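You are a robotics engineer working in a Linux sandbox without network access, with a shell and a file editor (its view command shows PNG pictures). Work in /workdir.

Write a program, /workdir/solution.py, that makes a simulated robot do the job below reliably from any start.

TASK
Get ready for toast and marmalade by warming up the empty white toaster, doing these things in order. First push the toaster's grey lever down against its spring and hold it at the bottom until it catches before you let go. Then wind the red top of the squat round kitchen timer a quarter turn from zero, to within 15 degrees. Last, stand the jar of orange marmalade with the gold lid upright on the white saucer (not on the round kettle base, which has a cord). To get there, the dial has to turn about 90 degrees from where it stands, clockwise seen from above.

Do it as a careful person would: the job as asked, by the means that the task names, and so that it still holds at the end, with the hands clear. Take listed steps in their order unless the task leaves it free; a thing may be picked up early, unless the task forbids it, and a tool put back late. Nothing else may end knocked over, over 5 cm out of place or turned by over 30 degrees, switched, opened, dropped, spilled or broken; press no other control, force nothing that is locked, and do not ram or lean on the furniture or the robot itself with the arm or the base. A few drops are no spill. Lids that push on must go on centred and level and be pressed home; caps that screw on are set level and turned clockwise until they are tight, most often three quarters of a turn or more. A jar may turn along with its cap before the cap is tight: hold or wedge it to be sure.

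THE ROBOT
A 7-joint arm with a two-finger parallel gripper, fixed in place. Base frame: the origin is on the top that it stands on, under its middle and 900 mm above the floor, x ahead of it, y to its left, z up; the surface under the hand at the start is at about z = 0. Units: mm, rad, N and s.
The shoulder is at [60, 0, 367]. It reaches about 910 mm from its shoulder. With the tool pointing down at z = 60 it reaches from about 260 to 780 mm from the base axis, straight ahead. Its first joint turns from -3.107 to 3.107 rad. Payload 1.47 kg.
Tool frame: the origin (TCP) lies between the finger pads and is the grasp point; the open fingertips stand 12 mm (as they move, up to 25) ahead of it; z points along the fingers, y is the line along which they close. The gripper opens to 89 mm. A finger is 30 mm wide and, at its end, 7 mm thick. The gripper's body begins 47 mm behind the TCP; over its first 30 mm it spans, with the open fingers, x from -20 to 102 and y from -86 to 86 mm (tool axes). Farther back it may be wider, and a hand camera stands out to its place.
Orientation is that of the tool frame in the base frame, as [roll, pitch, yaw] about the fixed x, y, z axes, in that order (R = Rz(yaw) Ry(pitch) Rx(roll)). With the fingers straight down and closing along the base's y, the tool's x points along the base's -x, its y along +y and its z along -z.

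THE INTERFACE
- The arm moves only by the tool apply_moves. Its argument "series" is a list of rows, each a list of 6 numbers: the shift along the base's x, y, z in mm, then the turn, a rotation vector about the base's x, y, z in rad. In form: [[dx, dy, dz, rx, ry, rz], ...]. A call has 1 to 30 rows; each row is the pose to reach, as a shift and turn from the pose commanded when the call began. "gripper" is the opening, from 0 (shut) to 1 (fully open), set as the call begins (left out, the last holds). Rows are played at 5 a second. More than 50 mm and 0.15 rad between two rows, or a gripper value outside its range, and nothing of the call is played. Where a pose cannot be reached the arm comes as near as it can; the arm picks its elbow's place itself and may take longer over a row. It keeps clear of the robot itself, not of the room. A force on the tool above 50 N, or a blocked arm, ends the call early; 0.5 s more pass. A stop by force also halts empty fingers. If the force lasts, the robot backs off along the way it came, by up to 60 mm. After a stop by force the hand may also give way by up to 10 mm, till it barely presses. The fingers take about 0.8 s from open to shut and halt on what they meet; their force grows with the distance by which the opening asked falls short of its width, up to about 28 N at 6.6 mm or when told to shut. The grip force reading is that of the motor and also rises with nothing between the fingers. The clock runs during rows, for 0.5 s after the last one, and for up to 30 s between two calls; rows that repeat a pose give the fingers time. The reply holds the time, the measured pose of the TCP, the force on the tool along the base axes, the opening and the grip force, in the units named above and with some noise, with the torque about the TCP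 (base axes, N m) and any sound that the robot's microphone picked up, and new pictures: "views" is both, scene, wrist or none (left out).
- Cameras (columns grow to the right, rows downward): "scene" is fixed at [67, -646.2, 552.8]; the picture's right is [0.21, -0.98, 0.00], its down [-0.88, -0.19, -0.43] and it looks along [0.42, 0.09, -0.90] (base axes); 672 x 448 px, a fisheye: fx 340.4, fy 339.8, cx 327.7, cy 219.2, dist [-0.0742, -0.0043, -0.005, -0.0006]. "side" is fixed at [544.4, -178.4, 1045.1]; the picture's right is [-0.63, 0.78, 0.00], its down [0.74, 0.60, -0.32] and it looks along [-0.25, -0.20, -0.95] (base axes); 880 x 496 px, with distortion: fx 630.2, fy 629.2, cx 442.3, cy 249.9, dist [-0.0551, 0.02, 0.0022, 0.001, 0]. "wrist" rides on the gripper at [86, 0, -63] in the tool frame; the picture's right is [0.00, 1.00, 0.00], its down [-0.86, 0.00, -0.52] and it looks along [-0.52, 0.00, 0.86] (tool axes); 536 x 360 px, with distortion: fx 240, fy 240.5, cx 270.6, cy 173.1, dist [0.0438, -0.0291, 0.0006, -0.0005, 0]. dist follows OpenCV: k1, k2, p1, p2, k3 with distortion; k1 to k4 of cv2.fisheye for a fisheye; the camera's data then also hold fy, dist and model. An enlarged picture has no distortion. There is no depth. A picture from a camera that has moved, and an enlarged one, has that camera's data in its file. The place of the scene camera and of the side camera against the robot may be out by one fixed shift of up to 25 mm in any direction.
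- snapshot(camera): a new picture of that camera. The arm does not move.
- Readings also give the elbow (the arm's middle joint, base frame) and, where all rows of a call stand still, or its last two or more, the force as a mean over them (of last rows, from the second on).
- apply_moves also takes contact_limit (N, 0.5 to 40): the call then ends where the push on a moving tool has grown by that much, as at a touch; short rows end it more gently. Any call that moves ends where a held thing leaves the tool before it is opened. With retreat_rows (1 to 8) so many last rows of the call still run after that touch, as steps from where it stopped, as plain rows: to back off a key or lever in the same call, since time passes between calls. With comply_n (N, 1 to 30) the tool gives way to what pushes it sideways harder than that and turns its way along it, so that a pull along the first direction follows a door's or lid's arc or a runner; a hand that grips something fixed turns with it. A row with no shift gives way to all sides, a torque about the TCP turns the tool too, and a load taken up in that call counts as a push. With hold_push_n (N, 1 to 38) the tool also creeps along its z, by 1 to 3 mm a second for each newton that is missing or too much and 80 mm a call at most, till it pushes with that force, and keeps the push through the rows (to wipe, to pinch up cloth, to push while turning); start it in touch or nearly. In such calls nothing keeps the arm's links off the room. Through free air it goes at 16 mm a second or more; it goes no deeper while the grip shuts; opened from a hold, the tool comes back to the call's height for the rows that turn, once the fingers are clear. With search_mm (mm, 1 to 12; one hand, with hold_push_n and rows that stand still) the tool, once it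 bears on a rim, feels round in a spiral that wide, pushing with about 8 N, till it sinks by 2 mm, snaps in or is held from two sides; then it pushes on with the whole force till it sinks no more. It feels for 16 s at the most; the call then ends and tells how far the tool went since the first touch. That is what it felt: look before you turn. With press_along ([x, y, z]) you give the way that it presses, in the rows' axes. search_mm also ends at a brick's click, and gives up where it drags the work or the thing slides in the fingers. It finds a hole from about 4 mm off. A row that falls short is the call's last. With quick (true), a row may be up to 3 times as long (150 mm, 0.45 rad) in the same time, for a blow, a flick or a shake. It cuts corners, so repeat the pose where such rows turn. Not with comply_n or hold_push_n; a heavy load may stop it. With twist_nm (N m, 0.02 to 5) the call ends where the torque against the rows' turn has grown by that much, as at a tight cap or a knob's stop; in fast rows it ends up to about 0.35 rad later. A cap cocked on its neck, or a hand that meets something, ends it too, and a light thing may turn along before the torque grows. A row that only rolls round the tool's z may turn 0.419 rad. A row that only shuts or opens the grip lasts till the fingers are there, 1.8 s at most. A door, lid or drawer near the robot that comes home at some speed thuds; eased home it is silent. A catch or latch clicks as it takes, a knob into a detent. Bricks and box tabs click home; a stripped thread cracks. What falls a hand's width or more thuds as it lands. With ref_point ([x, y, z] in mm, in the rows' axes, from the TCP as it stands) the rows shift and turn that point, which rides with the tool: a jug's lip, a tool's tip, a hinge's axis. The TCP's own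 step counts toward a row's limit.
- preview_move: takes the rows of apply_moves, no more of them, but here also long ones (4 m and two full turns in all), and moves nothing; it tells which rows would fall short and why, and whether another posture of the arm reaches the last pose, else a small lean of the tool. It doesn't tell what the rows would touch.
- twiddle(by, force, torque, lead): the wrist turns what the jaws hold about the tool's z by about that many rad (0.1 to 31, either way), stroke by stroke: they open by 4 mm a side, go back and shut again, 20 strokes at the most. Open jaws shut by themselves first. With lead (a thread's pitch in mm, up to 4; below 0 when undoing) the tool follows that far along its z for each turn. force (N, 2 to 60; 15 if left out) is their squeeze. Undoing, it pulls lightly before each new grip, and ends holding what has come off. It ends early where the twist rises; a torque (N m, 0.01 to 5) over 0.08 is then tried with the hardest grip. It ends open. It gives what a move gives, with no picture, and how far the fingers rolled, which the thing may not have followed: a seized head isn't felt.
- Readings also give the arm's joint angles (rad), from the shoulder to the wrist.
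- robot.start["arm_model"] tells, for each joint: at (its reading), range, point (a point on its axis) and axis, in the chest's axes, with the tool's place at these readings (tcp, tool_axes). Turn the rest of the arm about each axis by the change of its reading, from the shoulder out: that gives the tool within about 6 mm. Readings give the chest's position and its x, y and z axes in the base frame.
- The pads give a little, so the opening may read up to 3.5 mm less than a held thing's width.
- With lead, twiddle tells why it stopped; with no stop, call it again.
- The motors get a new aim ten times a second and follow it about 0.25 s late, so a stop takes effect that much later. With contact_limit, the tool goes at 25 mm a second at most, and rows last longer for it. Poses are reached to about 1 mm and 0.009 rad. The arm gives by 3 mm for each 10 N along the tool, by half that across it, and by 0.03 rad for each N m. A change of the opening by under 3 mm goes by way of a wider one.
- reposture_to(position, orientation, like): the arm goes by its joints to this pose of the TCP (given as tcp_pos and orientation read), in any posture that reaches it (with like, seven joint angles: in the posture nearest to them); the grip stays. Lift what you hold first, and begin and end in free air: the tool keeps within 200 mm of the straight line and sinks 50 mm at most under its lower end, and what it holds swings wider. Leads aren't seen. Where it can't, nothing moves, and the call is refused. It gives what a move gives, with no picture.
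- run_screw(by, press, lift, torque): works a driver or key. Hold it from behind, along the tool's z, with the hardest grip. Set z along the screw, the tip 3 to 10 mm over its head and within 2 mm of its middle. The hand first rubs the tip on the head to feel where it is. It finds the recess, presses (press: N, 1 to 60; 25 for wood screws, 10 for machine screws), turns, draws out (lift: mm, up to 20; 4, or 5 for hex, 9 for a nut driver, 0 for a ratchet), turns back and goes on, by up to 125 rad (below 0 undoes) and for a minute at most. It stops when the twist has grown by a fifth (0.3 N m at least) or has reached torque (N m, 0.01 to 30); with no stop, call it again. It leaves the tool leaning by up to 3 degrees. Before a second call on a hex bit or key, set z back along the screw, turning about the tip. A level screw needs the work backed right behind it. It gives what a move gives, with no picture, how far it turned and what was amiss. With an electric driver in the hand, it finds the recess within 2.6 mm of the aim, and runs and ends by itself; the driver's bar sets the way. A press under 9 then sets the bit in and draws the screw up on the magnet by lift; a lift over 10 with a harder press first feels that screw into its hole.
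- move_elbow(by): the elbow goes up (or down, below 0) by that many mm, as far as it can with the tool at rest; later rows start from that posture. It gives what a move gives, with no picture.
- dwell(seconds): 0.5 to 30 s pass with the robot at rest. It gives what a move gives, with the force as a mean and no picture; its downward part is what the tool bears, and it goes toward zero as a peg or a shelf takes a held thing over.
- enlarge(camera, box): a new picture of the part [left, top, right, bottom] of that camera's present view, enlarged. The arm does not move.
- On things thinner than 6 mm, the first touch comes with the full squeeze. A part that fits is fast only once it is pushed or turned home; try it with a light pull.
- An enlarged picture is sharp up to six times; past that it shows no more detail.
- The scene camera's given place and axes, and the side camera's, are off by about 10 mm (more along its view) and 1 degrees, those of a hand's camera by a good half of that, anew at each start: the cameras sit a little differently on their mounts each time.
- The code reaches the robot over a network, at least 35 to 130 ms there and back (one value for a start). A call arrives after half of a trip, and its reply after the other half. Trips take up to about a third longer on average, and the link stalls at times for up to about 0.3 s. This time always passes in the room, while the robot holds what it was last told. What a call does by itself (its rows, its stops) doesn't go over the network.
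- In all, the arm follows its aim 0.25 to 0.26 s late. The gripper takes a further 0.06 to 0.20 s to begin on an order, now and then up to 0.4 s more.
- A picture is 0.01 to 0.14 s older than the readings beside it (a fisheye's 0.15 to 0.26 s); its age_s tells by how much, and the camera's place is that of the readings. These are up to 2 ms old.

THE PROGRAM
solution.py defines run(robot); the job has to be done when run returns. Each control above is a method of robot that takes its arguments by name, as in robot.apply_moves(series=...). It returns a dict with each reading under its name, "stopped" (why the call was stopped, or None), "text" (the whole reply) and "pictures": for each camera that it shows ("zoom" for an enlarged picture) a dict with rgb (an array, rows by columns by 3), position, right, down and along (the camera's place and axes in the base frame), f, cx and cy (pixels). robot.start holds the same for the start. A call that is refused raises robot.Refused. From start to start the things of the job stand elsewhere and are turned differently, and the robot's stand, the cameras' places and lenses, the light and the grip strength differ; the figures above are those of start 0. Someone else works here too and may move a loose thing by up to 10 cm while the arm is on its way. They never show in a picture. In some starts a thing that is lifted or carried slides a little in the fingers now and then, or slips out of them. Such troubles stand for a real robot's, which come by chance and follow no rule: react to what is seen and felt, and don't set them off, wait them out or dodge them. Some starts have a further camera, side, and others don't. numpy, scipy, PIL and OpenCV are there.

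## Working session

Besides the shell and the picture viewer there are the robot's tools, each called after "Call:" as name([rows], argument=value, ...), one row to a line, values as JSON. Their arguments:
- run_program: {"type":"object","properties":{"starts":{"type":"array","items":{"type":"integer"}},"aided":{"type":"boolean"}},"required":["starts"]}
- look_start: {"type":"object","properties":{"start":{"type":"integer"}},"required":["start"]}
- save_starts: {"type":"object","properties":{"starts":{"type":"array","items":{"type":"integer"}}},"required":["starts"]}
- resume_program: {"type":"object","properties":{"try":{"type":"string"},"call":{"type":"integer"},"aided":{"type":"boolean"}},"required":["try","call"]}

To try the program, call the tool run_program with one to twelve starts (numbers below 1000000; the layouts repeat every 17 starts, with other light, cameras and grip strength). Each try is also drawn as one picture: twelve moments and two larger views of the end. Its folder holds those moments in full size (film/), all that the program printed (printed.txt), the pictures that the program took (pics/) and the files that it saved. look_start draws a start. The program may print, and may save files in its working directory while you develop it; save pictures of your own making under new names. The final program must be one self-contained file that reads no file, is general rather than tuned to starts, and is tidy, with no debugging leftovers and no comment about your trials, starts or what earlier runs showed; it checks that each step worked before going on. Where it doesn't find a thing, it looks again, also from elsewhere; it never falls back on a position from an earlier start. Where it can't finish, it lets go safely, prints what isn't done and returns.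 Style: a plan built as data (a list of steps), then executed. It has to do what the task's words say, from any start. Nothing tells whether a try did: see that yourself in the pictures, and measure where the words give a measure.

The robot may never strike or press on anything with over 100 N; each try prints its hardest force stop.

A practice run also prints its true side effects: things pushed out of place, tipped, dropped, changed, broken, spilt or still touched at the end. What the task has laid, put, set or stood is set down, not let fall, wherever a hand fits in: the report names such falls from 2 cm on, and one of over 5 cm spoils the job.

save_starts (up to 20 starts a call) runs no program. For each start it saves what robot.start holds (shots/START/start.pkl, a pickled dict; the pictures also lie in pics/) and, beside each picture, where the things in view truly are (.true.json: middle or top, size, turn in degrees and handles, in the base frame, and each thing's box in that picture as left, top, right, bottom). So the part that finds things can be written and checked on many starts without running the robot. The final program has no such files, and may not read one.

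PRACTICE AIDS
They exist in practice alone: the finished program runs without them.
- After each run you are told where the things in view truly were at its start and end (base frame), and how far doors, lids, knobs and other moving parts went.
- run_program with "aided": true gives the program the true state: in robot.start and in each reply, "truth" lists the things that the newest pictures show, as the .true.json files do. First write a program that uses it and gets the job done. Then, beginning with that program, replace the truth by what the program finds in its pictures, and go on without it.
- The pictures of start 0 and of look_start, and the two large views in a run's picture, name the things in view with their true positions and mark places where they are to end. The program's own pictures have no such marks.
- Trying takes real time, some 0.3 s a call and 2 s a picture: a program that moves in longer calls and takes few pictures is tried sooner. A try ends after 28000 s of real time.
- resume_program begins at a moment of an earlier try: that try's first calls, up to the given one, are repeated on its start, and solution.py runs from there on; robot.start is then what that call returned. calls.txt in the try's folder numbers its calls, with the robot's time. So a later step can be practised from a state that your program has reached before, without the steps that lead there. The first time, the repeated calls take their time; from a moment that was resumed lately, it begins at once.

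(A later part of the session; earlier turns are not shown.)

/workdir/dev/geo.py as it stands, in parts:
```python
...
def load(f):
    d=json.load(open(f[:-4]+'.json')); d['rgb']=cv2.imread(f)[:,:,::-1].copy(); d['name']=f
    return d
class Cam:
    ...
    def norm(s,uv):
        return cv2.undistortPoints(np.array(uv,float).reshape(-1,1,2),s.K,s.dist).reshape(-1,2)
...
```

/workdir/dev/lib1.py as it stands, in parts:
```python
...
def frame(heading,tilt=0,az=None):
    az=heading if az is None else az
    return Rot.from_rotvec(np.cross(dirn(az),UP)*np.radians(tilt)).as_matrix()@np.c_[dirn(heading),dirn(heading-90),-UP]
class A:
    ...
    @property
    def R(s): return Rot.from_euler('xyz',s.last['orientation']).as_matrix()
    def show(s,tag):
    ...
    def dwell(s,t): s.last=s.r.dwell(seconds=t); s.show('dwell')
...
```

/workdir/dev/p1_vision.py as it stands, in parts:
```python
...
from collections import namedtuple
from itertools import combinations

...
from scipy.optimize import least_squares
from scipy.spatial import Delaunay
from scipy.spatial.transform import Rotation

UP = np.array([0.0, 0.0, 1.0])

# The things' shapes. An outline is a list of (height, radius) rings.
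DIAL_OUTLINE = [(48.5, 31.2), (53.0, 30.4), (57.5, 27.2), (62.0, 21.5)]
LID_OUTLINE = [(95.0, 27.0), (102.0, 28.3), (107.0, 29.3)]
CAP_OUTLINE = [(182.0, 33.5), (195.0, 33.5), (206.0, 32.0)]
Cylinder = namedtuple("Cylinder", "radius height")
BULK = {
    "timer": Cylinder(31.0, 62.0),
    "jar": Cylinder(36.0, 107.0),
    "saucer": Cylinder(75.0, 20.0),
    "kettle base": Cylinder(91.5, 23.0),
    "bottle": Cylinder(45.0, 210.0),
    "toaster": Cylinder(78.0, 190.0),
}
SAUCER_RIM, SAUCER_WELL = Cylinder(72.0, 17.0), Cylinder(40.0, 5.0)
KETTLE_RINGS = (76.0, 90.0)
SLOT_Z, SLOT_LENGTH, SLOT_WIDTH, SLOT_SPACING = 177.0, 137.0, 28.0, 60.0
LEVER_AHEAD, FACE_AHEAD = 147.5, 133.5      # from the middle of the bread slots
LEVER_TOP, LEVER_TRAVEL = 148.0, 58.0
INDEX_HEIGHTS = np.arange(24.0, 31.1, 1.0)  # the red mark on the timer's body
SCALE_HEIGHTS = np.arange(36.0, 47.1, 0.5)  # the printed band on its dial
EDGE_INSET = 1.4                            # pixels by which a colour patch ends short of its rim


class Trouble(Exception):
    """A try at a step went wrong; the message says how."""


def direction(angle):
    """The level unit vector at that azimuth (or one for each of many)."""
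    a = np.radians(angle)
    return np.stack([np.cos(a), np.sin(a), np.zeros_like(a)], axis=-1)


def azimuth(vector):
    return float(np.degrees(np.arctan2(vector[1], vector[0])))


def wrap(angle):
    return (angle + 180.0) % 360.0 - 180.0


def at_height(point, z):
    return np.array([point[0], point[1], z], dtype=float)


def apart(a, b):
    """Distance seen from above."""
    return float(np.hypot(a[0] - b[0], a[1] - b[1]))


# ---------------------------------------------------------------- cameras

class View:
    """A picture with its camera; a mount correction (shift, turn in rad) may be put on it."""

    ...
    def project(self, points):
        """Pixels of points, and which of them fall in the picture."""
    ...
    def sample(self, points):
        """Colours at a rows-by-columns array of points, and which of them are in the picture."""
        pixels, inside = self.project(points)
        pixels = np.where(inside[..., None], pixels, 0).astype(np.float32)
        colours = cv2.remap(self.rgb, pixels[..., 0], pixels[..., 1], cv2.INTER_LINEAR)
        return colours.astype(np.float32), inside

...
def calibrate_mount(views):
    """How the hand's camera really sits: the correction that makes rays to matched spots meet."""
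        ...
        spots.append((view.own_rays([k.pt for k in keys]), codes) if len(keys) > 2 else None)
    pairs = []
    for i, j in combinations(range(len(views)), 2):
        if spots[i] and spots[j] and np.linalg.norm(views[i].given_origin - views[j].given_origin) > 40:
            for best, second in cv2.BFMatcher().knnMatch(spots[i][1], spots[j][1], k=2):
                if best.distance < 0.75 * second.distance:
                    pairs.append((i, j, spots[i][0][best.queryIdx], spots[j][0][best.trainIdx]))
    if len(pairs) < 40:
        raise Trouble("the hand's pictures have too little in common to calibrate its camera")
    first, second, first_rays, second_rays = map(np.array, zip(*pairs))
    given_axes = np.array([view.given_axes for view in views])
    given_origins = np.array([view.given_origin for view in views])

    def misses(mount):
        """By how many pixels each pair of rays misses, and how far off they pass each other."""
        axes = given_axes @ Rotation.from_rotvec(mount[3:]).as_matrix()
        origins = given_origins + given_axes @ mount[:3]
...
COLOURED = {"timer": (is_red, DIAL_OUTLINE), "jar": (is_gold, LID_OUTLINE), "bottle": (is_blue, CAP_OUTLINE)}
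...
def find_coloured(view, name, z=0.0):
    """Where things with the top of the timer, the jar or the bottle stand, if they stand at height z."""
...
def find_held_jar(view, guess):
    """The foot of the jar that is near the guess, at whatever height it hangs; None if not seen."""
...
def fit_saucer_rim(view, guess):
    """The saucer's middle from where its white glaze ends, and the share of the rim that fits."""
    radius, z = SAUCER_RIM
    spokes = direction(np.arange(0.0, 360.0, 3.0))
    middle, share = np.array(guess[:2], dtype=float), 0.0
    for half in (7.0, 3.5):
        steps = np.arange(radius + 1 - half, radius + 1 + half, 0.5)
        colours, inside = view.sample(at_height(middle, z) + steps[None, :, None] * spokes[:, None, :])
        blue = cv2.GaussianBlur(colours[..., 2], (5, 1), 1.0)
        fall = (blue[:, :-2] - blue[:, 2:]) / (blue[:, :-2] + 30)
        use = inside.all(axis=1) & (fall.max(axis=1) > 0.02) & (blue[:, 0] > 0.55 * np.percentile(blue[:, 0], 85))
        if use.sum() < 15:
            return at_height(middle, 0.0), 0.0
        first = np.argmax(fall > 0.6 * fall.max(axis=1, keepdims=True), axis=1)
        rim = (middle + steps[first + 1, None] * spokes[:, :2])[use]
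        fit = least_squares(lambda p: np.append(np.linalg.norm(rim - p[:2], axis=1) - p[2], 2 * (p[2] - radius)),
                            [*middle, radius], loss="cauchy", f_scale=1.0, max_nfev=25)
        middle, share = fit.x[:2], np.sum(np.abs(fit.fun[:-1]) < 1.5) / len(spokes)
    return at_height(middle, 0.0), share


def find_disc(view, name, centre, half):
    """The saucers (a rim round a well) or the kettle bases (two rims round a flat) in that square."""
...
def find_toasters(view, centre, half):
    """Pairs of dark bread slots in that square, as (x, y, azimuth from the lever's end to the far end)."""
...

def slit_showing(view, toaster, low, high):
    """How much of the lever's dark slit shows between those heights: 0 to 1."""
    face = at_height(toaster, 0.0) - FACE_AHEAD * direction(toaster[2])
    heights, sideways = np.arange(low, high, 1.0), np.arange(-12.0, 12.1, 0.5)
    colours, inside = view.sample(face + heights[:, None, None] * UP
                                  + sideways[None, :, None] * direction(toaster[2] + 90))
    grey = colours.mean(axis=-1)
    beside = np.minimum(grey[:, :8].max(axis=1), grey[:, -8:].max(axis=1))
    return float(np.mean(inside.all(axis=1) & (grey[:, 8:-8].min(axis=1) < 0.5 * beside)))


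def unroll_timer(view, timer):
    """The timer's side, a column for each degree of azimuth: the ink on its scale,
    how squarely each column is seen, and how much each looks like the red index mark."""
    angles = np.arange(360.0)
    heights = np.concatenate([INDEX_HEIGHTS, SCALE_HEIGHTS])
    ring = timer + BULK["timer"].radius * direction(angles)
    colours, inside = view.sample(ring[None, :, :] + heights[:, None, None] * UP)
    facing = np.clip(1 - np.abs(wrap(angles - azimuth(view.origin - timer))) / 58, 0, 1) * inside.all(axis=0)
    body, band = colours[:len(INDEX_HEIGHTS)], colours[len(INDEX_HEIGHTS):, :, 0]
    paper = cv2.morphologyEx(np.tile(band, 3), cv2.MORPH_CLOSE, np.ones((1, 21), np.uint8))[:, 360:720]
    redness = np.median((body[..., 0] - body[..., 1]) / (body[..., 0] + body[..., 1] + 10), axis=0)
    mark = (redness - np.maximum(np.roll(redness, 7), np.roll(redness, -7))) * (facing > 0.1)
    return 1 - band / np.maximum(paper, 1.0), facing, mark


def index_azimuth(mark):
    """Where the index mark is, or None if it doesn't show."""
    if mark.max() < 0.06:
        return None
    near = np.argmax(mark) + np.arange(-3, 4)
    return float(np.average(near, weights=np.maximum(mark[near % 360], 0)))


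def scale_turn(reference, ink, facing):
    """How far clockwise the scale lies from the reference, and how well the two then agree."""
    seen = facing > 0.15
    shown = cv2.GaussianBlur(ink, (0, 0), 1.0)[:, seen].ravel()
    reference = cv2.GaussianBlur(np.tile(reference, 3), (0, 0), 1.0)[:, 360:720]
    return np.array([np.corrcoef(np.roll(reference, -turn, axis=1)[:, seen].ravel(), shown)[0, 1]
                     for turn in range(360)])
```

View /workdir/dev/m.png

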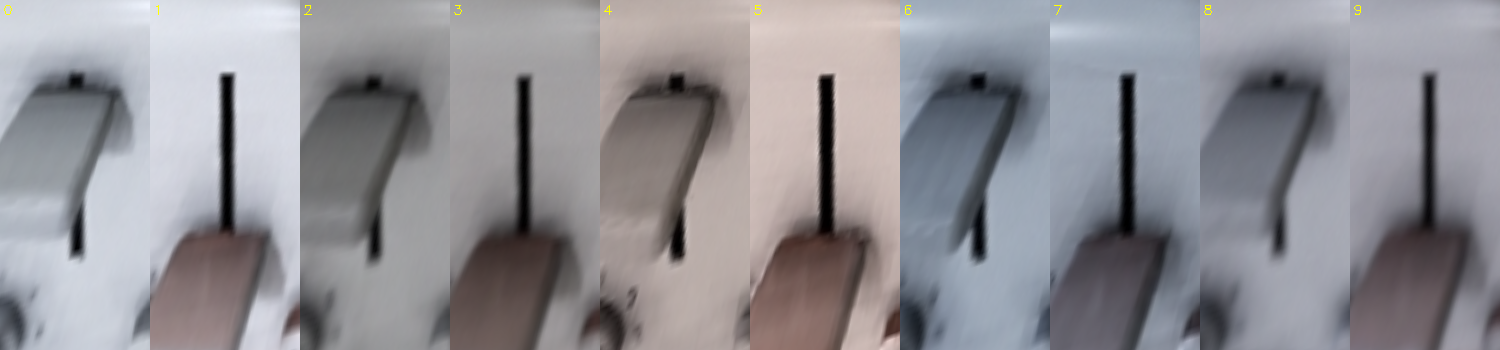

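```bash
cd /workdir/dev; python3 - <<'E'
s=open('p1_vision.py').read()
a=s.index('UP = np.array'); b=s.index('class Trouble')
s=s[:a]+'''UP = np.array([0.0, 0.0, 1.0])

# The robot. Places on the hand are in the tool frame; a box is its low and its high corner.
SHOULDER = np.array([60.0, 0.0, 367.0])
CAMERA, CAMERA_AIM = np.array([86.0, 0.0, -63.0]), np.array([-0.517, 0.0, 0.856])
WRIST = np.array([-76.0, 0.0, -247.0])
SHUT_FINGERTIP = np.array([0.0, 7.0, 24.5])
HAND_BOXES = [
    ((-15, 44, -15), (15, 60, 18)), ((-15, -60, -15), (15, -44, 18)),    # fingers
    ((-18, 44, -47), (18, 80, -20)), ((-18, -80, -47), (18, -44, -20)),  # their links
    ((-20, -86, -77), (20, 86, -47)), ((20, -30, -95), (102, 30, -47)),  # body and camera
    ((-42, -42, -290), (42, 42, -95)), ((-120, -42, -290), (-42, 42, -205)),
]
MAX_ROLL = 160.0                # of the hand against the arm, either way
WRIST_RANGE = (205.0, 637.0)    # least distance from the first joint's axis, greatest from the shoulder

# The things. An outline is a list of (height, radius) rings; a bulk is an upright box
# with half its length and width given, grown all round by a radius.
Ring = namedtuple("Ring", "height radius")
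Bulk = namedtuple("Bulk", "height radius length width", defaults=(0.0, 0.0))
BULK = {
    "toaster": Bulk(190.0, 25.0, 110.0, 53.0),
    "timer": Bulk(62.0, 31.0),
    "jar": Bulk(107.0, 36.0),
    "saucer": Bulk(20.0, 75.0),
    "kettle base": Bulk(23.0, 92.0),
    "bottle": Bulk(215.0, 45.0),
}
NEEDED = ("toaster", "timer", "jar", "saucer")
DIAL_OUTLINE = [(48.5, 31.2), (53.0, 30.4), (57.5, 27.2), (62.0, 21.5)]
LID_OUTLINE = [(95.0, 27.0), (102.0, 28.3), (107.0, 29.3)]
CAP_OUTLINE = [(182.0, 33.5), (195.0, 33.5), (206.0, 32.0)]
SAUCER_RIM, SAUCER_WELL = Ring(17.0, 72.0), Ring(5.0, 40.0)
KETTLE_RADII = (76.0, 90.0)
SLOT_Z, SLOT_LENGTH, SLOT_WIDTH, SLOT_SPACING = 177.0, 137.0, 28.0, 60.0
LEVER_AHEAD, FACE_AHEAD = 152.0, 133.5      # from the middle of the bread slots
LEVER_TOP, LEVER_TRAVEL = 148.0, 58.0
SLIT_HEIGHTS = np.arange(102.0, 142.0)      # of the slit that the lever hides while it is up
INDEX_HEIGHTS = np.arange(24.0, 31.1, 1.0)  # of the red mark on the timer's body
SCALE_HEIGHTS = np.arange(36.0, 47.1, 0.5)  # of the printed band on its dial
EDGE_INSET = 1.4                            # pixels by which a colour patch ends short of its rim

# The job.
WIND, WIND_TOLERANCE = 93.0, 7.0            # a little over a quarter turn, as the timer runs down
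DIAL_GRIP_Z, DIAL_VIEW_Z = 60.0, 170.0
JAR_GRIP_Z, JAR_TILT = 72.0, 50.0
CARRY_LOW, CARRY_HIGH = 15.0, 40.0          # the jar's foot over the bare counter, and over rims
SAUCER_STAND_OFF = 128.0                    # from here the saucer shows beside the held jar
LOOKOUTS = [                                # swing, distance from the shoulder, height, roll, tilt
    (0, 440, 400, 0, 31), (6, 520, 390, 0, 60), (-6, 430, 360, 75, 12), (0, 400, 360, -75, 12),
    (0, 420, 430, -155, 0), (-15, 520, 400, 0, 55), (0, 520, 400, 155, 0), (8, 340, 400, 0, 10),
]


'''+s[b:]
s=s.replace("from scipy.spatial import Delaunay\n","").replace("from itertools import combinations","from itertools import combinations, product")
s=s.replace("    radius, z = SAUCER_RIM\n","    z, radius = SAUCER_RIM\n").replace("KETTLE_RINGS","KETTLE_RADII")
s=s.replace('''    return float(np.hypot(a[0] - b[0], a[1] - b[1]))
''','''    return float(np.hypot(a[0] - b[0], a[1] - b[1]))


def bearing(point):
    """The azimuth of a point, seen from the arm's first joint."""
    return azimuth(point - SHOULDER)
''')
a=s.index('def slit_showing'); b=s.index('def unroll_timer')
s=s[:a]+'''def find(view, name, centre, reach):
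    """The places of that kind of thing that the picture shows within reach of the centre."""
    if name in COLOURED:
        found = find_coloured(view, name)
    elif name == "toaster":
        found = find_toasters(view, centre, reach + 100)
    else:
        found = find_disc(view, name, centre, reach + 100)
    return [place for place in found if apart(place, centre) < reach and apart(place, SHOULDER) > 180]


def agreed(sightings):
    """The place on which most sightings agree; None unless at least two do."""
    groups = [[b for b in sightings if apart(a, b) < 50] for a in sightings]
    largest = max(groups, key=len, default=[])
    return np.median(largest, axis=0) if len(largest) >= 2 else None


def slit_showing(view, toaster):
    """How much shows of the dark slit above a lever that is down: 0 to 1."""
    face = at_height(toaster, 0.0) - FACE_AHEAD * direction(toaster[2])
    sideways = np.arange(-12.0, 12.1, 0.5)[None, :, None] * direction(toaster[2] + 90)
    colours, inside = view.sample(face + SLIT_HEIGHTS[:, None, None] * UP + sideways)
    grey = colours.mean(axis=-1)
    beside = np.minimum(grey[:, :8].max(axis=1), grey[:, -8:].max(axis=1))
    return float(np.mean(inside.all(axis=1) & (grey[:, 8:-8].min(axis=1) < 0.4 * beside)))


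'''+s[b:]
a=s.index('def scale_turn')
s=s[:a]+'''def scale_agreement(reference, ink, facing, turns):
    """How well the ink that is seen agrees with the reference, turned clockwise by each of the turns."""
    seen = facing > 0.15
    shown = cv2.GaussianBlur(ink, (0, 0), 1.0)[:, seen].ravel()
    reference = cv2.GaussianBlur(np.tile(reference, 3), (0, 0), 1.0)[:, 360:720]
    return np.array([np.corrcoef(np.roll(reference, -turn, axis=1)[:, seen].ravel(), shown)[0, 1]
                     for turn in turns])
'''
open('p1_vision.py','w').write(s)
E
cat > p2_arm.py <<'E'


# ---------------------------------------------------------------- the arm

class Pose(namedtuple("Pose", "position heading lean", defaults=(np.zeros(3),))):
    """The TCP, the azimuth of the tool's x, and the fingers' lean from straight down:
    a level vector as long as that angle, with its azimuth counted from the heading."""

    @property
    def axes(self):
        turn = Rotation.from_rotvec(np.radians(self.heading) * UP)
        tip = Rotation.from_rotvec(np.radians(np.cross(self.lean, UP)))
        return (turn * tip).as_matrix() * [1, -1, -1]

    @property
    def roll(self):
        """The heading against the arm's own, which the last joint makes up."""
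        return wrap(self.heading - bearing(self.position))

    def carries(self, points):
        """Where points that are given in the tool frame are."""
        return self.position + points @ self.axes.T

    def shifted(self, shift):
        return self._replace(position=self.position + shift)

    def turned(self, angle):
        return self._replace(heading=self.heading + angle)

    def turn_to(self, other):
        """The change of heading that keeps the last joint within its range."""
        return wrap(bearing(other.position) - bearing(self.position)) + other.roll - self.roll

    def line_to(self, other, parts):
        """The poses that lie those parts of the straight way to another."""
        turn = self.turn_to(other)
        return [Pose(self.position + part * (other.position - self.position), self.heading + part * turn,
                     self.lean + part * (other.lean - self.lean)) for part in parts]


def box_points(low, high):
    return list(product(*(np.linspace(a, b, int((b - a) / 30) + 2) for a, b in zip(low, high))))


HAND = np.vstack([box_points(*box) for box in HAND_BOXES])


def way_through(*stops):
    """Poses close together along straight lines through the stops."""
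    return [pose for a, b in zip(stops, stops[1:]) for pose in a.line_to(b, np.linspace(0, 1, 12)[1:])]


def out_of_reach(pose):
    """By how much the wrist would be too near the arm's foot or too far from its shoulder."""
    wrist = pose.carries(WRIST)
    return max(0.0, WRIST_RANGE[0] - apart(wrist, SHOULDER), np.linalg.norm(wrist - SHOULDER) - WRIST_RANGE[1])


class Arm:
    """The robot's controls in terms of poses, with its latest readings."""

    def __init__(self, robot):
        self.robot = robot
        self.mount = np.zeros(6)
        self.note(robot.start)

    def note(self, reply):
        """Keep the readings of a reply and tell why its call was stopped, if it was."""
        axes = Rotation.from_euler("xyz", reply["orientation"]).as_matrix()
        tilt, toward = np.arccos(np.clip(-axes[2, 2], -1, 1)), azimuth(axes[:, 2])
        heading = azimuth(Rotation.from_rotvec(tilt * direction(toward + 90)).apply(axes[:, 0]))
        self.pose = Pose(np.array(reply["tcp_pos"], dtype=float), heading,
                         np.degrees(tilt) * direction(toward - heading))
        self.width = reply["width"]
        return reply["stopped"]

    def play(self, poses, **options):
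        """Play the poses as rows, under half a turn to a call; tells why it stopped, if it did."""
        start = self.pose
        for first in range(0, len(poses), 22):
            part, back = poses[first:first + 22], start.axes.T
            rows = [np.append(pose.position - start.position,
                              Rotation.from_matrix(pose.axes @ back).as_rotvec()).tolist() for pose in part]
            stopped = self.note(self.robot.apply_moves(series=rows, **options))
            if stopped:
                return stopped
            start = part[-1]
        return None

    def move(self, *stops, step=45.0, **options):
        """Go through the stops in straight lines, easing in at the last."""
        poses = []
        for start, stop in zip((self.pose, *stops), stops):
            turn = np.hypot(start.turn_to(stop), np.linalg.norm(stop.lean - start.lean))
            rows = max(np.linalg.norm(stop.position - start.position) / step, turn / 7.5)
            ease = [0.55, 0.2, 0.0] if stop is stops[-1] else []
            paces = [1.0] * max(1, int(np.ceil(rows - sum(ease)))) + ease
            poses += start.line_to(stop, np.cumsum(paces) / sum(paces))
        stopped = self.play(poses, **options)
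        if stopped:
            raise Trouble(stopped)

    def feel(self, pose, force):
        """Go slowly toward a pose; True if something pushed back with that force on the way."""
        rows = int(np.linalg.norm(pose.position - self.pose.position) / 5) + 1
        return bool(self.play(self.pose.line_to(pose, np.arange(1, rows + 1) / rows), contact_limit=force))

    def roll(self, angle, step=20.0, sink=0.0):
        """Turn the upright hand on the spot, having first aimed that much lower."""
        rows, low = int(abs(angle) / step) + 1, self.pose.shifted(-sink * UP)
        turns = [low.turned(angle * row / rows) for row in (*range(1, rows + 1), rows)]
        stopped = self.play(([low, low] if sink else []) + turns)
        if stopped:
            raise Trouble(stopped)

    def swing_to(self, pose):
        """Go by the joints, through free air, to a pose with the elbow up and the last joint unwound."""
        like = np.radians([bearing(pose.position), 0, 0, 115, 0, 69 - np.linalg.norm(pose.lean), -pose.roll])
        orientation = Rotation.from_matrix(pose.axes).as_euler("xyz")
        stopped = self.note(self.robot.reposture_to(
            position=pose.position.tolist(), orientation=orientation.tolist(), like=like.tolist()))
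        if stopped:
            raise Trouble(stopped)

    def grip(self, opening):
        self.note(self.robot.apply_moves(series=[[0.0] * 6], gripper=opening))

    def hold_still(self, seconds):
        self.note(self.robot.dwell(seconds=seconds))

    def look(self):
        return View(self.robot.snapshot(camera="wrist")["pictures"]["wrist"], self.mount)

    def zoom(self, view, point, radius):
        """An enlarged picture of what lies round a point of the present view."""
        half = view.f * radius / np.linalg.norm(point - view.origin) * np.array([1.5, 1.0])
        middle = np.clip(view.project(point)[0], half, view.rgb.shape[1::-1] - half)
        box = [int(edge) for edge in (*(middle - half), *(middle + half))]
        return View(self.robot.enlarge(camera="wrist", box=box)["pictures"]["zoom"], self.mount)


# ---------------------------------------------------------------- what is known, and kept up to date

class Job:
    """The arm and the latest knowledge of the things."""

    def __init__(self, robot):
        self.arm = Arm(robot)
        self.start_views = [View(picture) for picture in robot.start["pictures"].values()]
        self.views = []         # the hand's pictures that calibrate its camera
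        self.places = {}        # (x, y, 0) by name; the toaster's third number is its azimuth
        self.scale = None       # the ink round the dial at zero, counted from the index mark
        self.index = None       # the azimuth of the index mark
        self.wound = 0.0
        self.hang = None        # the held jar's foot in the tool frame

    def calibrate(self):
        self.arm.mount = calibrate_mount(self.views)

    def track(self, view, name, reach=135.0):
        """Take a thing's place from a picture; False if it doesn't show near where it was."""
        last = self.places[name]
        found = find(view, name, last, reach)
        if found:
            self.places[name] = min(found, key=lambda place: apart(place, last))
        return bool(found)

    def inspect(self, name):
        """Look at a thing from above, and from further off and from its sides if it doesn't show."""
        for distance, roll in ((340.0, 0.0), (450.0, 0.0), (400.0, 35.0), (400.0, -35.0)):
            target = at_height(self.places[name], BULK[name].height)
            tilt = np.clip((apart(target, SHOULDER) - 300) / 8.5, 0, 62)
            pose = Pose(target, bearing(target) + roll, tilt * direction(-roll))
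            self.travel(pose.shifted(-pose.axes @ (CAMERA + distance * CAMERA_AIM)), gripper=1.0)
            self.views.append(self.arm.look())
            if self.track(self.views[-1], name, reach=0.6 * distance):
                return
        raise Trouble(f"the {name} is not to be seen")

    def crowding(self, poses, body=HAND, skip=()):
        """By how much the body, in any of the poses, comes nearer than a finger's width to a thing."""
        points = np.vstack([pose.carries(body) for pose in poses])
        nearest = 20.0
        for name, place in self.places.items():
            if name not in skip:
                bulk = BULK[name]
                local = (points - at_height(place, 0.0)) @ direction(np.array([place[2], place[2] + 90])).T
                beyond = np.maximum(np.abs(local) - [bulk.length, bulk.width], 0)
                gaps = np.maximum(np.linalg.norm(beyond, axis=1) - bulk.radius, points[:, 2] - bulk.height)
                nearest = min(nearest, gaps.min())
        return 20.0 - nearest

    def travel(self, goal, **options):
        """Take the empty hand to a pose: straight if that is clear, else over the top."""
        start = self.arm.pose
        unavoidable = self.crowding([start, goal]) + 3
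        stops = [goal]
        if self.crowding(way_through(start, goal)) > unavoidable:
            top = max(BULK[name].height for name in self.places) + 60
            stops = [pose.shifted(max(0.0, top - pose.position[2]) * UP) for pose in (start, goal)] + stops
        self.arm.move(*stops, **options)

    def approach(self, name, choose_poses, watch):
        """Hover over a thing until it, and those to watch, are seen where they were thought to be.
        Gives the pose in which to take hold of it."""
        for _ in range(4):
            before = dict(self.places)
            hover, grip = choose_poses(self)
            self.travel(hover, gripper=1.0)
            view = self.arm.look()
            for other in watch:
                self.track(view, other)
            if not self.track(view, name):
                self.inspect(name)
            elif all(apart(before[other], self.places[other]) < 15 for other in (name, *watch)):
                return grip.shifted(self.places[name] - before[name])
        raise Trouble(f"the {name} is never where it was last seen")
E
cat > p3_steps.py <<'E'


# ---------------------------------------------------------------- step: find the things

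def lookouts(job, sightings):
    """Poses to search from: rolling on the spot until the toaster or the saucer
    has been sighted, then over the stretch of counter that leads to them."""
    here = job.arm.pose.position
    rolls = [155.0, 80.0, 0.0, -80.0, -155.0]
    while rolls and not sightings["toaster"] + sightings["saucer"]:
        yield Pose(here, bearing(here) + rolls.pop(0))
    bearings = [bearing(place) for place in sightings["toaster"] + sightings["saucer"]]
    if bearings:
        toward = np.percentile(bearings, 25)
        for swing, distance, height, roll, tilt in LOOKOUTS:
            position = at_height(SHOULDER, height) + distance * direction(toward + swing)
            yield Pose(position, toward + swing + roll, tilt * direction(0.0))


def survey(job):
    sightings = {name: [] for name in BULK}

    def sight(view):
        for name in BULK:
            sightings[name] += find(view, name, SHOULDER, 950.0)
            place = agreed(sightings[name])
            if place is not None:
                job.places[name] = place

    for view in job.start_views:
        sight(view)
    for count, pose in enumerate(lookouts(job, sightings), 1):
        job.arm.swing_to(pose)
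        job.views.append(job.arm.look())
        sight(job.views[-1])
        if count >= 4 and all(name in job.places for name in NEEDED):
            return


def check_found(job):
    for name in NEEDED:
        if name not in job.places:
            raise Trouble(f"the {name} is not to be seen")
    for name in ("toaster", "saucer", "jar"):
        job.inspect(name)
    job.calibrate()


# ---------------------------------------------------------------- step: learn the timer's scale

def read_side(job):
    """The side of the timer under the hand, unrolled; None if the timer doesn't show."""
    view = job.arm.look()
    job.views.append(view)
    if not job.track(view, "timer"):
        return None
    close = job.arm.zoom(view, job.places["timer"] + 42 * UP, 48.0)
    return unroll_timer(close, job.places["timer"]) if job.track(close, "timer", reach=10.0) else None


def learn_scale(job):
    def poses(job):
        timer = job.places["timer"]
        hover = Pose(at_height(timer, DIAL_VIEW_Z), bearing(timer) + 135)
        return hover, hover

    job.arm.move(job.approach("timer", poses, watch=["jar"]))
    sides, first_place = [], job.places["timer"]
    for quarter in range(4):
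        if quarter:
            job.arm.roll(-90.0)
        sides.append(read_side(job))
        if sides[-1] is None or apart(first_place, job.places["timer"]) > 20:
            raise Trouble("the timer is no longer under the hand")
    inks, facings, marks = map(np.array, zip(*sides))
    weights = facings[:, None, :] ** 3 + 1e-9
    job.index = index_azimuth(marks.max(axis=0))
    if job.index is not None:
        job.scale = np.roll((inks * weights).sum(axis=0) / weights.sum(axis=0), -round(job.index), axis=1)
    job.calibrate()


def check_scale(job):
    if job.scale is None:
        raise Trouble("the timer's index mark is not to be seen")


# ---------------------------------------------------------------- step: latch the lever

def lever_poses(toaster):
    """The pose from which the lever shows, and that in which the shut fingertips lie on it."""
    inward = direction(toaster[2])
    on_top = Pose(at_height(toaster, LEVER_TOP) - LEVER_AHEAD * inward, toaster[2] - 90, 40 * direction(90.0))
    on_top = on_top.shifted(-on_top.axes @ SHUT_FINGERTIP)
    return on_top.shifted(90 * UP - 45 * inward), on_top


def press_lever(job):
    arm = job.arm
    job.inspect("toaster")
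    toaster = job.places["toaster"]
    hover, on_top = lever_poses(toaster)
    job.travel(hover, gripper=0.0)
    if any(apart(place, toaster) > 10 for place in find(arm.look(), "toaster", toaster, 135.0)):
        raise Trouble("the toaster has been moved")
    arm.move(on_top.shifted(8 * UP), step=35.0)
    arm.feel(on_top.shifted(-(LEVER_TRAVEL + 10) * UP), force=14.0)
    arm.hold_still(1.0)
    arm.move(arm.pose.shifted(25 * UP - 6 * direction(toaster[2])), hover)


def check_lever(job):
    if slit_showing(job.arm.look(), job.places["toaster"]) < 0.85:
        raise Trouble("the lever has not stayed down")


# ---------------------------------------------------------------- step: wind the timer

def index_roll(job):
    """The roll at which the hand's camera faces the timer's index mark."""
    return float(np.clip(wrap(job.index - bearing(job.places["timer"])), -MAX_ROLL, MAX_ROLL))


def dial_poses(job):
    """Over the timer and round its dial, headed so that the whole turn clears its neighbours."""
    timer, turn = job.places["timer"], WIND - job.wound

    def grip(roll):
        return Pose(at_height(timer, DIAL_GRIP_Z), bearing(timer) + roll)

    def cost(roll):
        sweep = [grip(roll - part * turn) for part in np.linspace(0, 1, 7)]
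        rolling = abs(roll - job.arm.pose.roll) + 0.5 * abs(roll - turn - index_roll(job))
        return 30 * job.crowding(sweep, skip=["timer"]) + rolling

    rolls = [roll for roll in np.arange(-MAX_ROLL, MAX_ROLL + 1, 10.0) if abs(roll - turn) <= MAX_ROLL]
    best = grip(min(rolls, key=cost))
    return best.shifted((DIAL_VIEW_Z - DIAL_GRIP_Z) * UP), best


def wind_timer(job):
    """Turn the dial by what is still missing, pressing down so that the timer's body stays put."""
    arm = job.arm
    grip = job.approach("timer", dial_poses, watch=["jar"])
    if abs(WIND - job.wound) <= WIND_TOLERANCE:
        return
    arm.move(grip.shifted(20 * UP))
    if arm.feel(grip, force=6.0):
        raise Trouble("the fingers met something beside the dial")
    arm.grip(0.0)
    if abs(arm.width - 2 * BULK["timer"].radius) > 4:
        raise Trouble("the fingers did not close on the dial")
    held = arm.pose
    try:
        arm.roll(job.wound - WIND, step=12.0, sink=5.0)
    finally:
        job.wound -= held.turn_to(arm.pose)
    arm.grip(1.0)
    arm.move(arm.pose.shifted((DIAL_VIEW_Z - arm.pose.position[2]) * UP))


def check_timer(job):
    """Read the dial's scale against the index mark, rolling round to wherever that shows."""
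    arm = job.arm
    nearest = np.clip(arm.pose.roll, index_roll(job) - 30, index_roll(job) + 30)
    for roll in (nearest, index_roll(job), 135.0, 45.0, -45.0, -135.0):
        if abs(roll - arm.pose.roll) > 3:
            arm.roll(roll - arm.pose.roll)
        side = read_side(job)
        if side is None:
            raise Trouble("the timer is no longer under the hand")
        ink, facing, mark = side
        index = index_azimuth(mark)
        if index is None:
            continue
        turns = np.arange(-10, 150)
        scores = scale_agreement(job.scale, np.roll(ink, -round(index), axis=1), np.roll(facing, -round(index)), turns)
        best = np.argmax(scores - 0.001 * np.abs(turns - job.wound))
        if scores[best] > 0.55:
            job.index, job.wound = index, float(turns[best])
            if abs(WIND - job.wound) > WIND_TOLERANCE:
                raise Trouble(f"the timer reads {job.wound:.0f} degrees")
            return
    raise Trouble("the timer's scale cannot be read")


# ---------------------------------------------------------------- step: stand the jar on the saucer

def holding(foot, hang, swing):
    """The pose that has the jar's foot at that place, headed that far off the arm's own heading."""
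    pose = Pose(foot, bearing(foot) + swing, JAR_TILT * direction(0.0))
    return pose.shifted(-pose.axes @ hang)


def best_swing(job, foot, hang):
    """The least swing at which the arm reaches a jar standing there and the hand clears its neighbours."""
    def cost(swing):
        pose = holding(foot, hang, swing)
        poses = [pose, above_jar(pose)]
        return abs(swing) + 3 * job.crowding(poses, skip=["jar"]) + 10 * max(map(out_of_reach, poses))

    return min(np.arange(-60.0, 61.0, 5.0), key=cost)


def above_jar(grip):
    return grip.shifted(75 * UP - 25 * direction(grip.heading))


def jar_poses(job):
    """Over the jar and round its body; the TCP stays a little short of its axis to keep the palm off the lid."""
    jar = job.places["jar"]
    hang = Pose(jar, 0.0, JAR_TILT * direction(0.0)).axes.T @ [7.0, 0.0, -JAR_GRIP_Z]
    grip = holding(jar, hang, best_swing(job, jar, hang))
    return above_jar(grip), grip


def look_at_load(job):
    """See how the jar hangs now and where the saucer is; gives the jar's foot and whether the saucer showed."""
    pose, view = job.arm.pose, job.arm.look()
    foot = find_held_jar(view, pose.carries(job.hang))
    if foot is None or job.arm.width < 50:
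        raise Trouble("the jar is not in the hand")
    job.hang = pose.axes.T @ (foot - pose.position)
    return foot, job.track(view, "saucer")


def way_to_saucer(job, foot):
    """Stops that carry the jar round what is in its way, low where the counter is bare, to just short of the saucer.
    Detours go to the toaster's side rather than toward the counter's edge."""
    start, saucer = job.arm.pose, job.places["saucer"]
    swings = wrap(start.heading - bearing(foot)), best_swing(job, saucer + SAUCER_WELL.height * UP, job.hang)
    along = direction(azimuth(saucer - foot))
    inward = np.cross(UP, along)
    inward *= np.sign(inward @ (job.places["toaster"] - foot))
    girth = BULK["jar"].radius * direction(np.arange(0.0, 360.0, 30.0))
    body = np.vstack([HAND, job.hang + girth @ start.axes])
    abreast = foot + along * np.clip(along @ (job.places["timer"] - foot), 0, apart(foot, saucer))

    def stops(height, detour):
        corners = [foot, abreast + detour * inward] if detour else [foot]
        left = apart(corners[-1], saucer) - SAUCER_STAND_OFF
        if left > 45:
            corners += [corners[-1] + length * direction(azimuth(saucer - corners[-1])) for length in (left - 30, left)]
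        heights = [height] * (len(corners) - 1) + [CARRY_HIGH]
        return [holding(at_height(corner, z), job.hang,
                        np.interp(apart(corner, saucer), [0, apart(foot, saucer) + 1], swings[::-1]))
                for corner, z in zip(corners, heights)]

    def cost(choice):
        height, detour = choice
        way = way_through(*stops(*choice), holding(at_height(saucer, CARRY_HIGH), job.hang, swings[1]))
        return 20 * job.crowding(way, body, skip=["jar", "saucer"]) + max(detour, -5 * detour) + 2 * height

    choices = product((CARRY_LOW, CARRY_HIGH), (0, -20, 20, 40, 60, 80, 110, 140, 180))
    return stops(*min(choices, key=cost)), swings[1]


def lower_jar(job):
    """Lower the jar until it bears on something, and give its foot's height then."""
    arm = job.arm
    arm.feel(arm.pose.shifted(-(arm.pose.carries(job.hang)[2] + 6) * UP), force=3.0)
    return look_at_load(job)[0][2]


def move_jar(job):
    arm = job.arm
    grip = job.approach("jar", jar_poses, watch=["timer", "saucer"])
    arm.move(grip, step=28.0)
    arm.grip(0.0)
    if abs(arm.width - 2 * BULK["jar"].radius) > 6:
        raise Trouble("the fingers did not close on the jar")
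    job.hang = arm.pose.axes.T @ (job.places["jar"] - arm.pose.position)
    foot, _ = look_at_load(job)
    first_hang = job.hang
    for _ in range(4):
        aim = job.places["saucer"]
        stops, swing = way_to_saucer(job, foot)
        arm.move(*stops, step=35.0)
        foot, saucer_shows = look_at_load(job)
        if np.linalg.norm(job.hang - first_hang) > 16:
            raise Trouble("the jar has slid in the fingers")
        if not saucer_shows and apart(foot, aim) > SAUCER_STAND_OFF - 10:
            let_go(job)
            job.inspect("saucer")
            raise Trouble("the saucer is not where it was")
        if apart(aim, job.places["saucer"]) > 25:
            continue
        short = arm.pose.shifted((CARRY_HIGH - foot[2]) * UP)
        over = holding(at_height(job.places["saucer"], CARRY_HIGH), job.hang, swing)
        arm.move(*([short] if foot[2] < CARRY_HIGH - 5 else []), over, step=35.0)
        if lower_jar(job) < SAUCER_WELL.height + 6:
            release(job)
            return
        arm.move(over, short, step=35.0)
        foot, _ = look_at_load(job)
    raise Trouble("the jar does not come down in the saucer's well")


def check_jar(job):
    view = job.arm.look()
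    job.track(view, "saucer")
    saucer, share = fit_saucer_rim(view, job.places["saucer"])
    if share < 0.4:
        job.inspect("saucer")
        view, saucer = job.views[-1], job.places["saucer"]
    foot = find_held_jar(view, job.places["jar"])
    if foot is None or abs(foot[2] - SAUCER_WELL.height) > 12 or apart(foot, saucer) > 14:
        raise Trouble("the jar does not stand in the middle of the saucer")


# ---------------------------------------------------------------- the plan

def release(job):
    """Open the fingers where they are and draw the hand up and back."""
    arm = job.arm
    if job.hang is not None:
        job.places["jar"], job.hang = at_height(arm.pose.carries(job.hang), 0.0), None
    if 20 < arm.width < 80:
        arm.grip(1.0)
    rise = 200 - arm.pose.position[2]
    if rise > 10:
        back = at_height(arm.pose.axes[:, 2], 0.0)
        arm.move(arm.pose.shifted(rise * (UP - 0.45 * back)))


def let_go(job):
    """After any trouble: set down what is held and get the hand clear."""
    try:
        if job.hang is not None and job.arm.width > 50:
            lower_jar(job)
    except Trouble as trouble:
        print(f"While setting the jar down: {trouble}")
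    try:
        release(job)
    except Trouble as trouble:
        print(f"While drawing back: {trouble}")


Step = namedtuple("Step", "goal act check tries")
PLAN = [
    Step("find the toaster, the timer, the jar and the saucer", survey, check_found, tries=2),
    Step("learn the timer's scale at zero", learn_scale, check_scale, tries=3),
    Step("push the toaster's lever down until it catches", press_lever, check_lever, tries=4),
    Step("wind the timer a quarter turn", wind_timer, check_timer, tries=5),
    Step("stand the jar on the saucer", move_jar, check_jar, tries=6),
]


def run(robot):
    job = Job(robot)
    for number, step in enumerate(PLAN):
        for _ in range(step.tries):
            try:
                step.act(job)
                step.check(job)
            except (Trouble, robot.Refused) as trouble:
                print(f"Trying to {step.goal}: {trouble}")
                let_go(job)
            else:
                print(f"Done: {step.goal}.")
                break
        else:
            print("Not done: " + "; ".join(later.goal for later in PLAN[number:]) + ".")
            return
E
cat > shim.py <<'E'


# ---- development shim (not in the final program)
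_run = run


def run(robot):
    import time, pickle
    T = {t['name']: t for t in robot.start.get('truth', [])}
    state = dict(job=None, t=0.0, cpu=time.process_time(), n=0)
    keys = {'timer': 'dial', 'jar': 'orange marmalade jar', 'saucer': 'saucer', 'toaster': 'toaster lever'}

    def truth(o):
        for t in o.get('truth', []):
            old = T.get(t['name'])
            if old and t['name'] in ('kitchen timer', 'saucer', 'toaster', 'drink bottle', 'orange marmalade jar', 'kettle base'):
                if np.linalg.norm(np.array(old['centre']) - t['centre']) > 4 or abs(t.get('tilt', 0) - old.get('tilt', 0)) > 3:
                    print('      true:', t['name'], old['centre'], '->', t['centre'], 'yaw', old.get('yaw'), t.get('yaw'), 'tilt', t.get('tilt'))
            if old and t['name'] in ('dial', 'toaster lever') and abs(old['now'] - t['now']) > 5:
                print('      true:', t['name'], t['now'])
            T[t['name']] = t

    class Proxy:
        start, Refused = robot.start, robot.Refused

        def __getattr__(self, name):
            def call(**k):
                cpu = time.process_time() - state['cpu']
                o = getattr(robot, name)(**k)
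                state['n'] += 1
                if 'tcp_pos' in o:
                    n = len(k.get('series', []))
                    opts = ' '.join(f'{a[:7]}={b}' for a, b in k.items() if a in ('gripper', 'contact_limit', 'seconds'))
                    err = ''
                    if name == 'apply_moves':
                        err = 'err %.1f' % np.linalg.norm(np.array(state['p']) + k['series'][-1][:3] - o['tcp_pos'])
                    print(f"{state['n']:3d} {o['time_s']:5.1f} cpu{cpu:4.1f} {name[:5]}{n or ''} {opts}", np.round(o['tcp_pos']).astype(int).tolist(), err,
                          'F', np.round(o.get('mean force', o['wrist_force']), 1).tolist(), 'w', o['width'], np.round(o['joint angles'], 1).tolist(), o['stopped'] or '', o.get('heard', ''))
                    state['p'] = o['tcp_pos']
                truth(o)
                state['cpu'] = time.process_time() - (0 if 'tcp_pos' in o else cpu)
                return o
            return call

    state['p'] = robot.start['tcp_pos']
    track = Job.track

    def logged(self, view, name, **k):
        ok = track(self, view, name, **k)
        p, t = self.places[name], T.get(keys[name])
        e = ''
        if ok and t:
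            c = np.array(t['handles'][0]) + 147.5 * direction(14.8) if name == 'toaster' else np.array(t['centre'])
            e = np.round((p - c)[:2], 1).tolist()
        print('      see', name, np.round(p, 1).tolist() if ok else 'MISSED', e)
        return ok
    Job.track = logged
    cal = Job.calibrate

    def calibrate(self):
        cal(self)
        print('      mount', np.round(self.arm.mount[:3], 1), np.round(np.degrees(self.arm.mount[3:]), 2), {k: np.round(v).tolist() for k, v in self.places.items()})
    Job.calibrate = calibrate
    for fn, show in (('find_held_jar', lambda r, a: None if r is None else np.round(r, 1).tolist()), ('slit_showing', lambda r, a: r), ('index_azimuth', lambda r, a: (r, round(float(a[0].max()), 2))),
                     ('best_swing', lambda r, a: r), ('scale_agreement', lambda r, a: (int(a[3][r.argmax()]), round(float(r.max()), 2), round(float(np.where(abs(a[3] - a[3][r.argmax()]) > 10, r, 0).max()), 2)))):
        def wrap_fn(f, fn=fn, show=show):
            def g(*a):
                r = f(*a)
                print('      ' + fn, show(r, a))
                return r
            return g
        globals()[fn] = wrap_fn(globals()[fn])
    _run(Proxy())
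E
cat > build.sh <<'E'
#!/bin/bash
# build.sh [debug]
cd /workdir/dev
cat p1_vision.py p2_arm.py p3_steps.py > final.py
if [ "$1" = debug ]; then cat final.py shim.py > ../solution.py; else cp final.py ../solution.py; fi
python3 -m py_compile ../solution.py && wc -l ../solution.py; rm -rf ../__pycache__
E
chmod +x build.sh; ./build.sh debug
cat > t13.py <<'E'
import pickle,time
from final import *
from lib1 import frame
p=Pose(np.array([400,-400,100.]),-75,40*direction(90.)); print(np.abs(p.axes-frame(-75,40,15)).max())
p=Pose(np.array([400,-400,100.]),-50,50*direction(0.)); print(np.abs(p.axes-frame(-50,50)).max())
class R: pass
for s in range(17):
    r=R(); r.start=pickle.load(open(f'../shots/{s}/start.pkl','rb')); j=Job(r)
    assert np.abs(j.arm.pose.axes-Rotation.from_euler('xyz',r.start['orientation']).as_matrix()).max()<1e-6
    t=time.process_time(); S={n:sum([find(v,n,SHOULDER,950.) for v in j.start_views],[]) for n in BULK}
    print(s,round(j.arm.pose.roll),round(time.process_time()-t,1),{n:[round(bearing(x)) for x in S[n]] for n in ('toaster','saucer','kettle base','bottle')})
E
python3 t13.py
```

```text
1093 ../solution.py
2.7755575615628914e-16
3.3306690738754696e-16
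0 -121 2.5 {'toaster': [-30], 'saucer': [-48, -49, -49], 'kettle base': [-39, -41, -40], 'bottle': [3, -4, -3]}
1 -149 2.4 {'toaster': [-28, -31], 'saucer': [-50, -53, -52], 'kettle base': [-38, -42, -41], 'bottle': [-7, -16, -13]}
2 -123 2.5 {'toaster': [-32], 'saucer': [-54, -52], 'kettle base': [-43, -42, -40], 'bottle': [-13, -10]}
3 -78 2.4 {'toaster': [-30, -32], 'saucer': [-53, -54, -54], 'kettle base': [-40, 56, -42, -43], 'bottle': [-6, -13, -12]}
4 -92 2.4 {'toaster': [-30, -31], 'saucer': [-52, -53], 'kettle base': [-40, 55, -41, -42], 'bottle': [-10, -10]}
5 -108 2.5 {'toaster': [-32, -31], 'saucer': [-55, -55], 'kettle base': [-43, -42, -43], 'bottle': [-13, -10]}
6 -171 2.4 {'toaster': [-28, -30, -30], 'saucer': [-51, -52], 'kettle base': [-40, -41, -41], 'bottle': [-1, -5, -3]}
7 -80 2.4 {'toaster': [-31, -31], 'saucer': [-54, -53, -54], 'kettle base': [-43, -42, -43], 'bottle': [-10, -13, -12]}
8 -99 2.3 {'toaster': [-27, -30], 'saucer': [-51, -54, -53], 'kettle base': [-37, -43, -40], 'bottle': [-7, 55]}
9 -168 2.5 {'toaster': [-31, -31], 'saucer': [-53], 'kettle base': [-41, -41, -42], 'bottle': [-13, 125, -10, -12]}
10 -138 2.5 {'toaster': [-31, -32], 'saucer': [-54, -53, -54], 'kettle base': [-42, -41, -42], 'bottle': [-13, -11]}
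11 -164 2.4 {'toaster': [-30, -30], 'saucer': [-52], 'kettle base': [-42, -40], 'bottle': [-13, -11]}
12 -110 2.4 {'toaster': [-32, -32], 'saucer': [141, -53, -52], 'kettle base': [-41, -42, -42], 'bottle': [126, -15]}
13 -127 2.5 {'toaster': [-31, -30], 'saucer': [-53, -53, -42, -53], 'kettle base': [-42, -41, -41], 'bottle': [-13]}
14 -101 2.5 {'toaster': [-31], 'saucer': [140, -53, -53], 'kettle base': [-41, -41, -42], 'bottle': [-10]}
15 -88 2.5 {'toaster': [-33, -33], 'saucer': [-54, -55], 'kettle base': [-43, -42, -44], 'bottle': [-15, -14]}
16 -132 2.3 {'toaster': [-31, -32, -33], 'saucer': [-53, -53, -53], 'kettle base': [-42, -42], 'bottle': [-15, -15]}
```

```bash
cd /workdir/dev; python3 - <<'E'
s=open('p3_steps.py').read()
a=s.index('    here = job.arm.pose.position'); b=s.index('        for swing, distance, height, roll, tilt in LOOKOUTS')
s=s[:a]+'''    here = job.arm.pose.position

    def leads():
        turns = [wrap(bearing(place) - bearing(here)) for place in sightings["toaster"] + sightings["saucer"]]
        return [turn for turn in turns if abs(turn) < 90]

    for roll in (-155.0, -80.0, 0.0, 80.0, 155.0):
        if not leads():
            yield Pose(here, bearing(here) + roll)
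    if leads():
        toward = bearing(here) + np.percentile(leads(), 25)
'''+s[b:]
open('p3_steps.py','w').write(s)
E
./build.sh debug
```

```text
1097 ../solution.py
```

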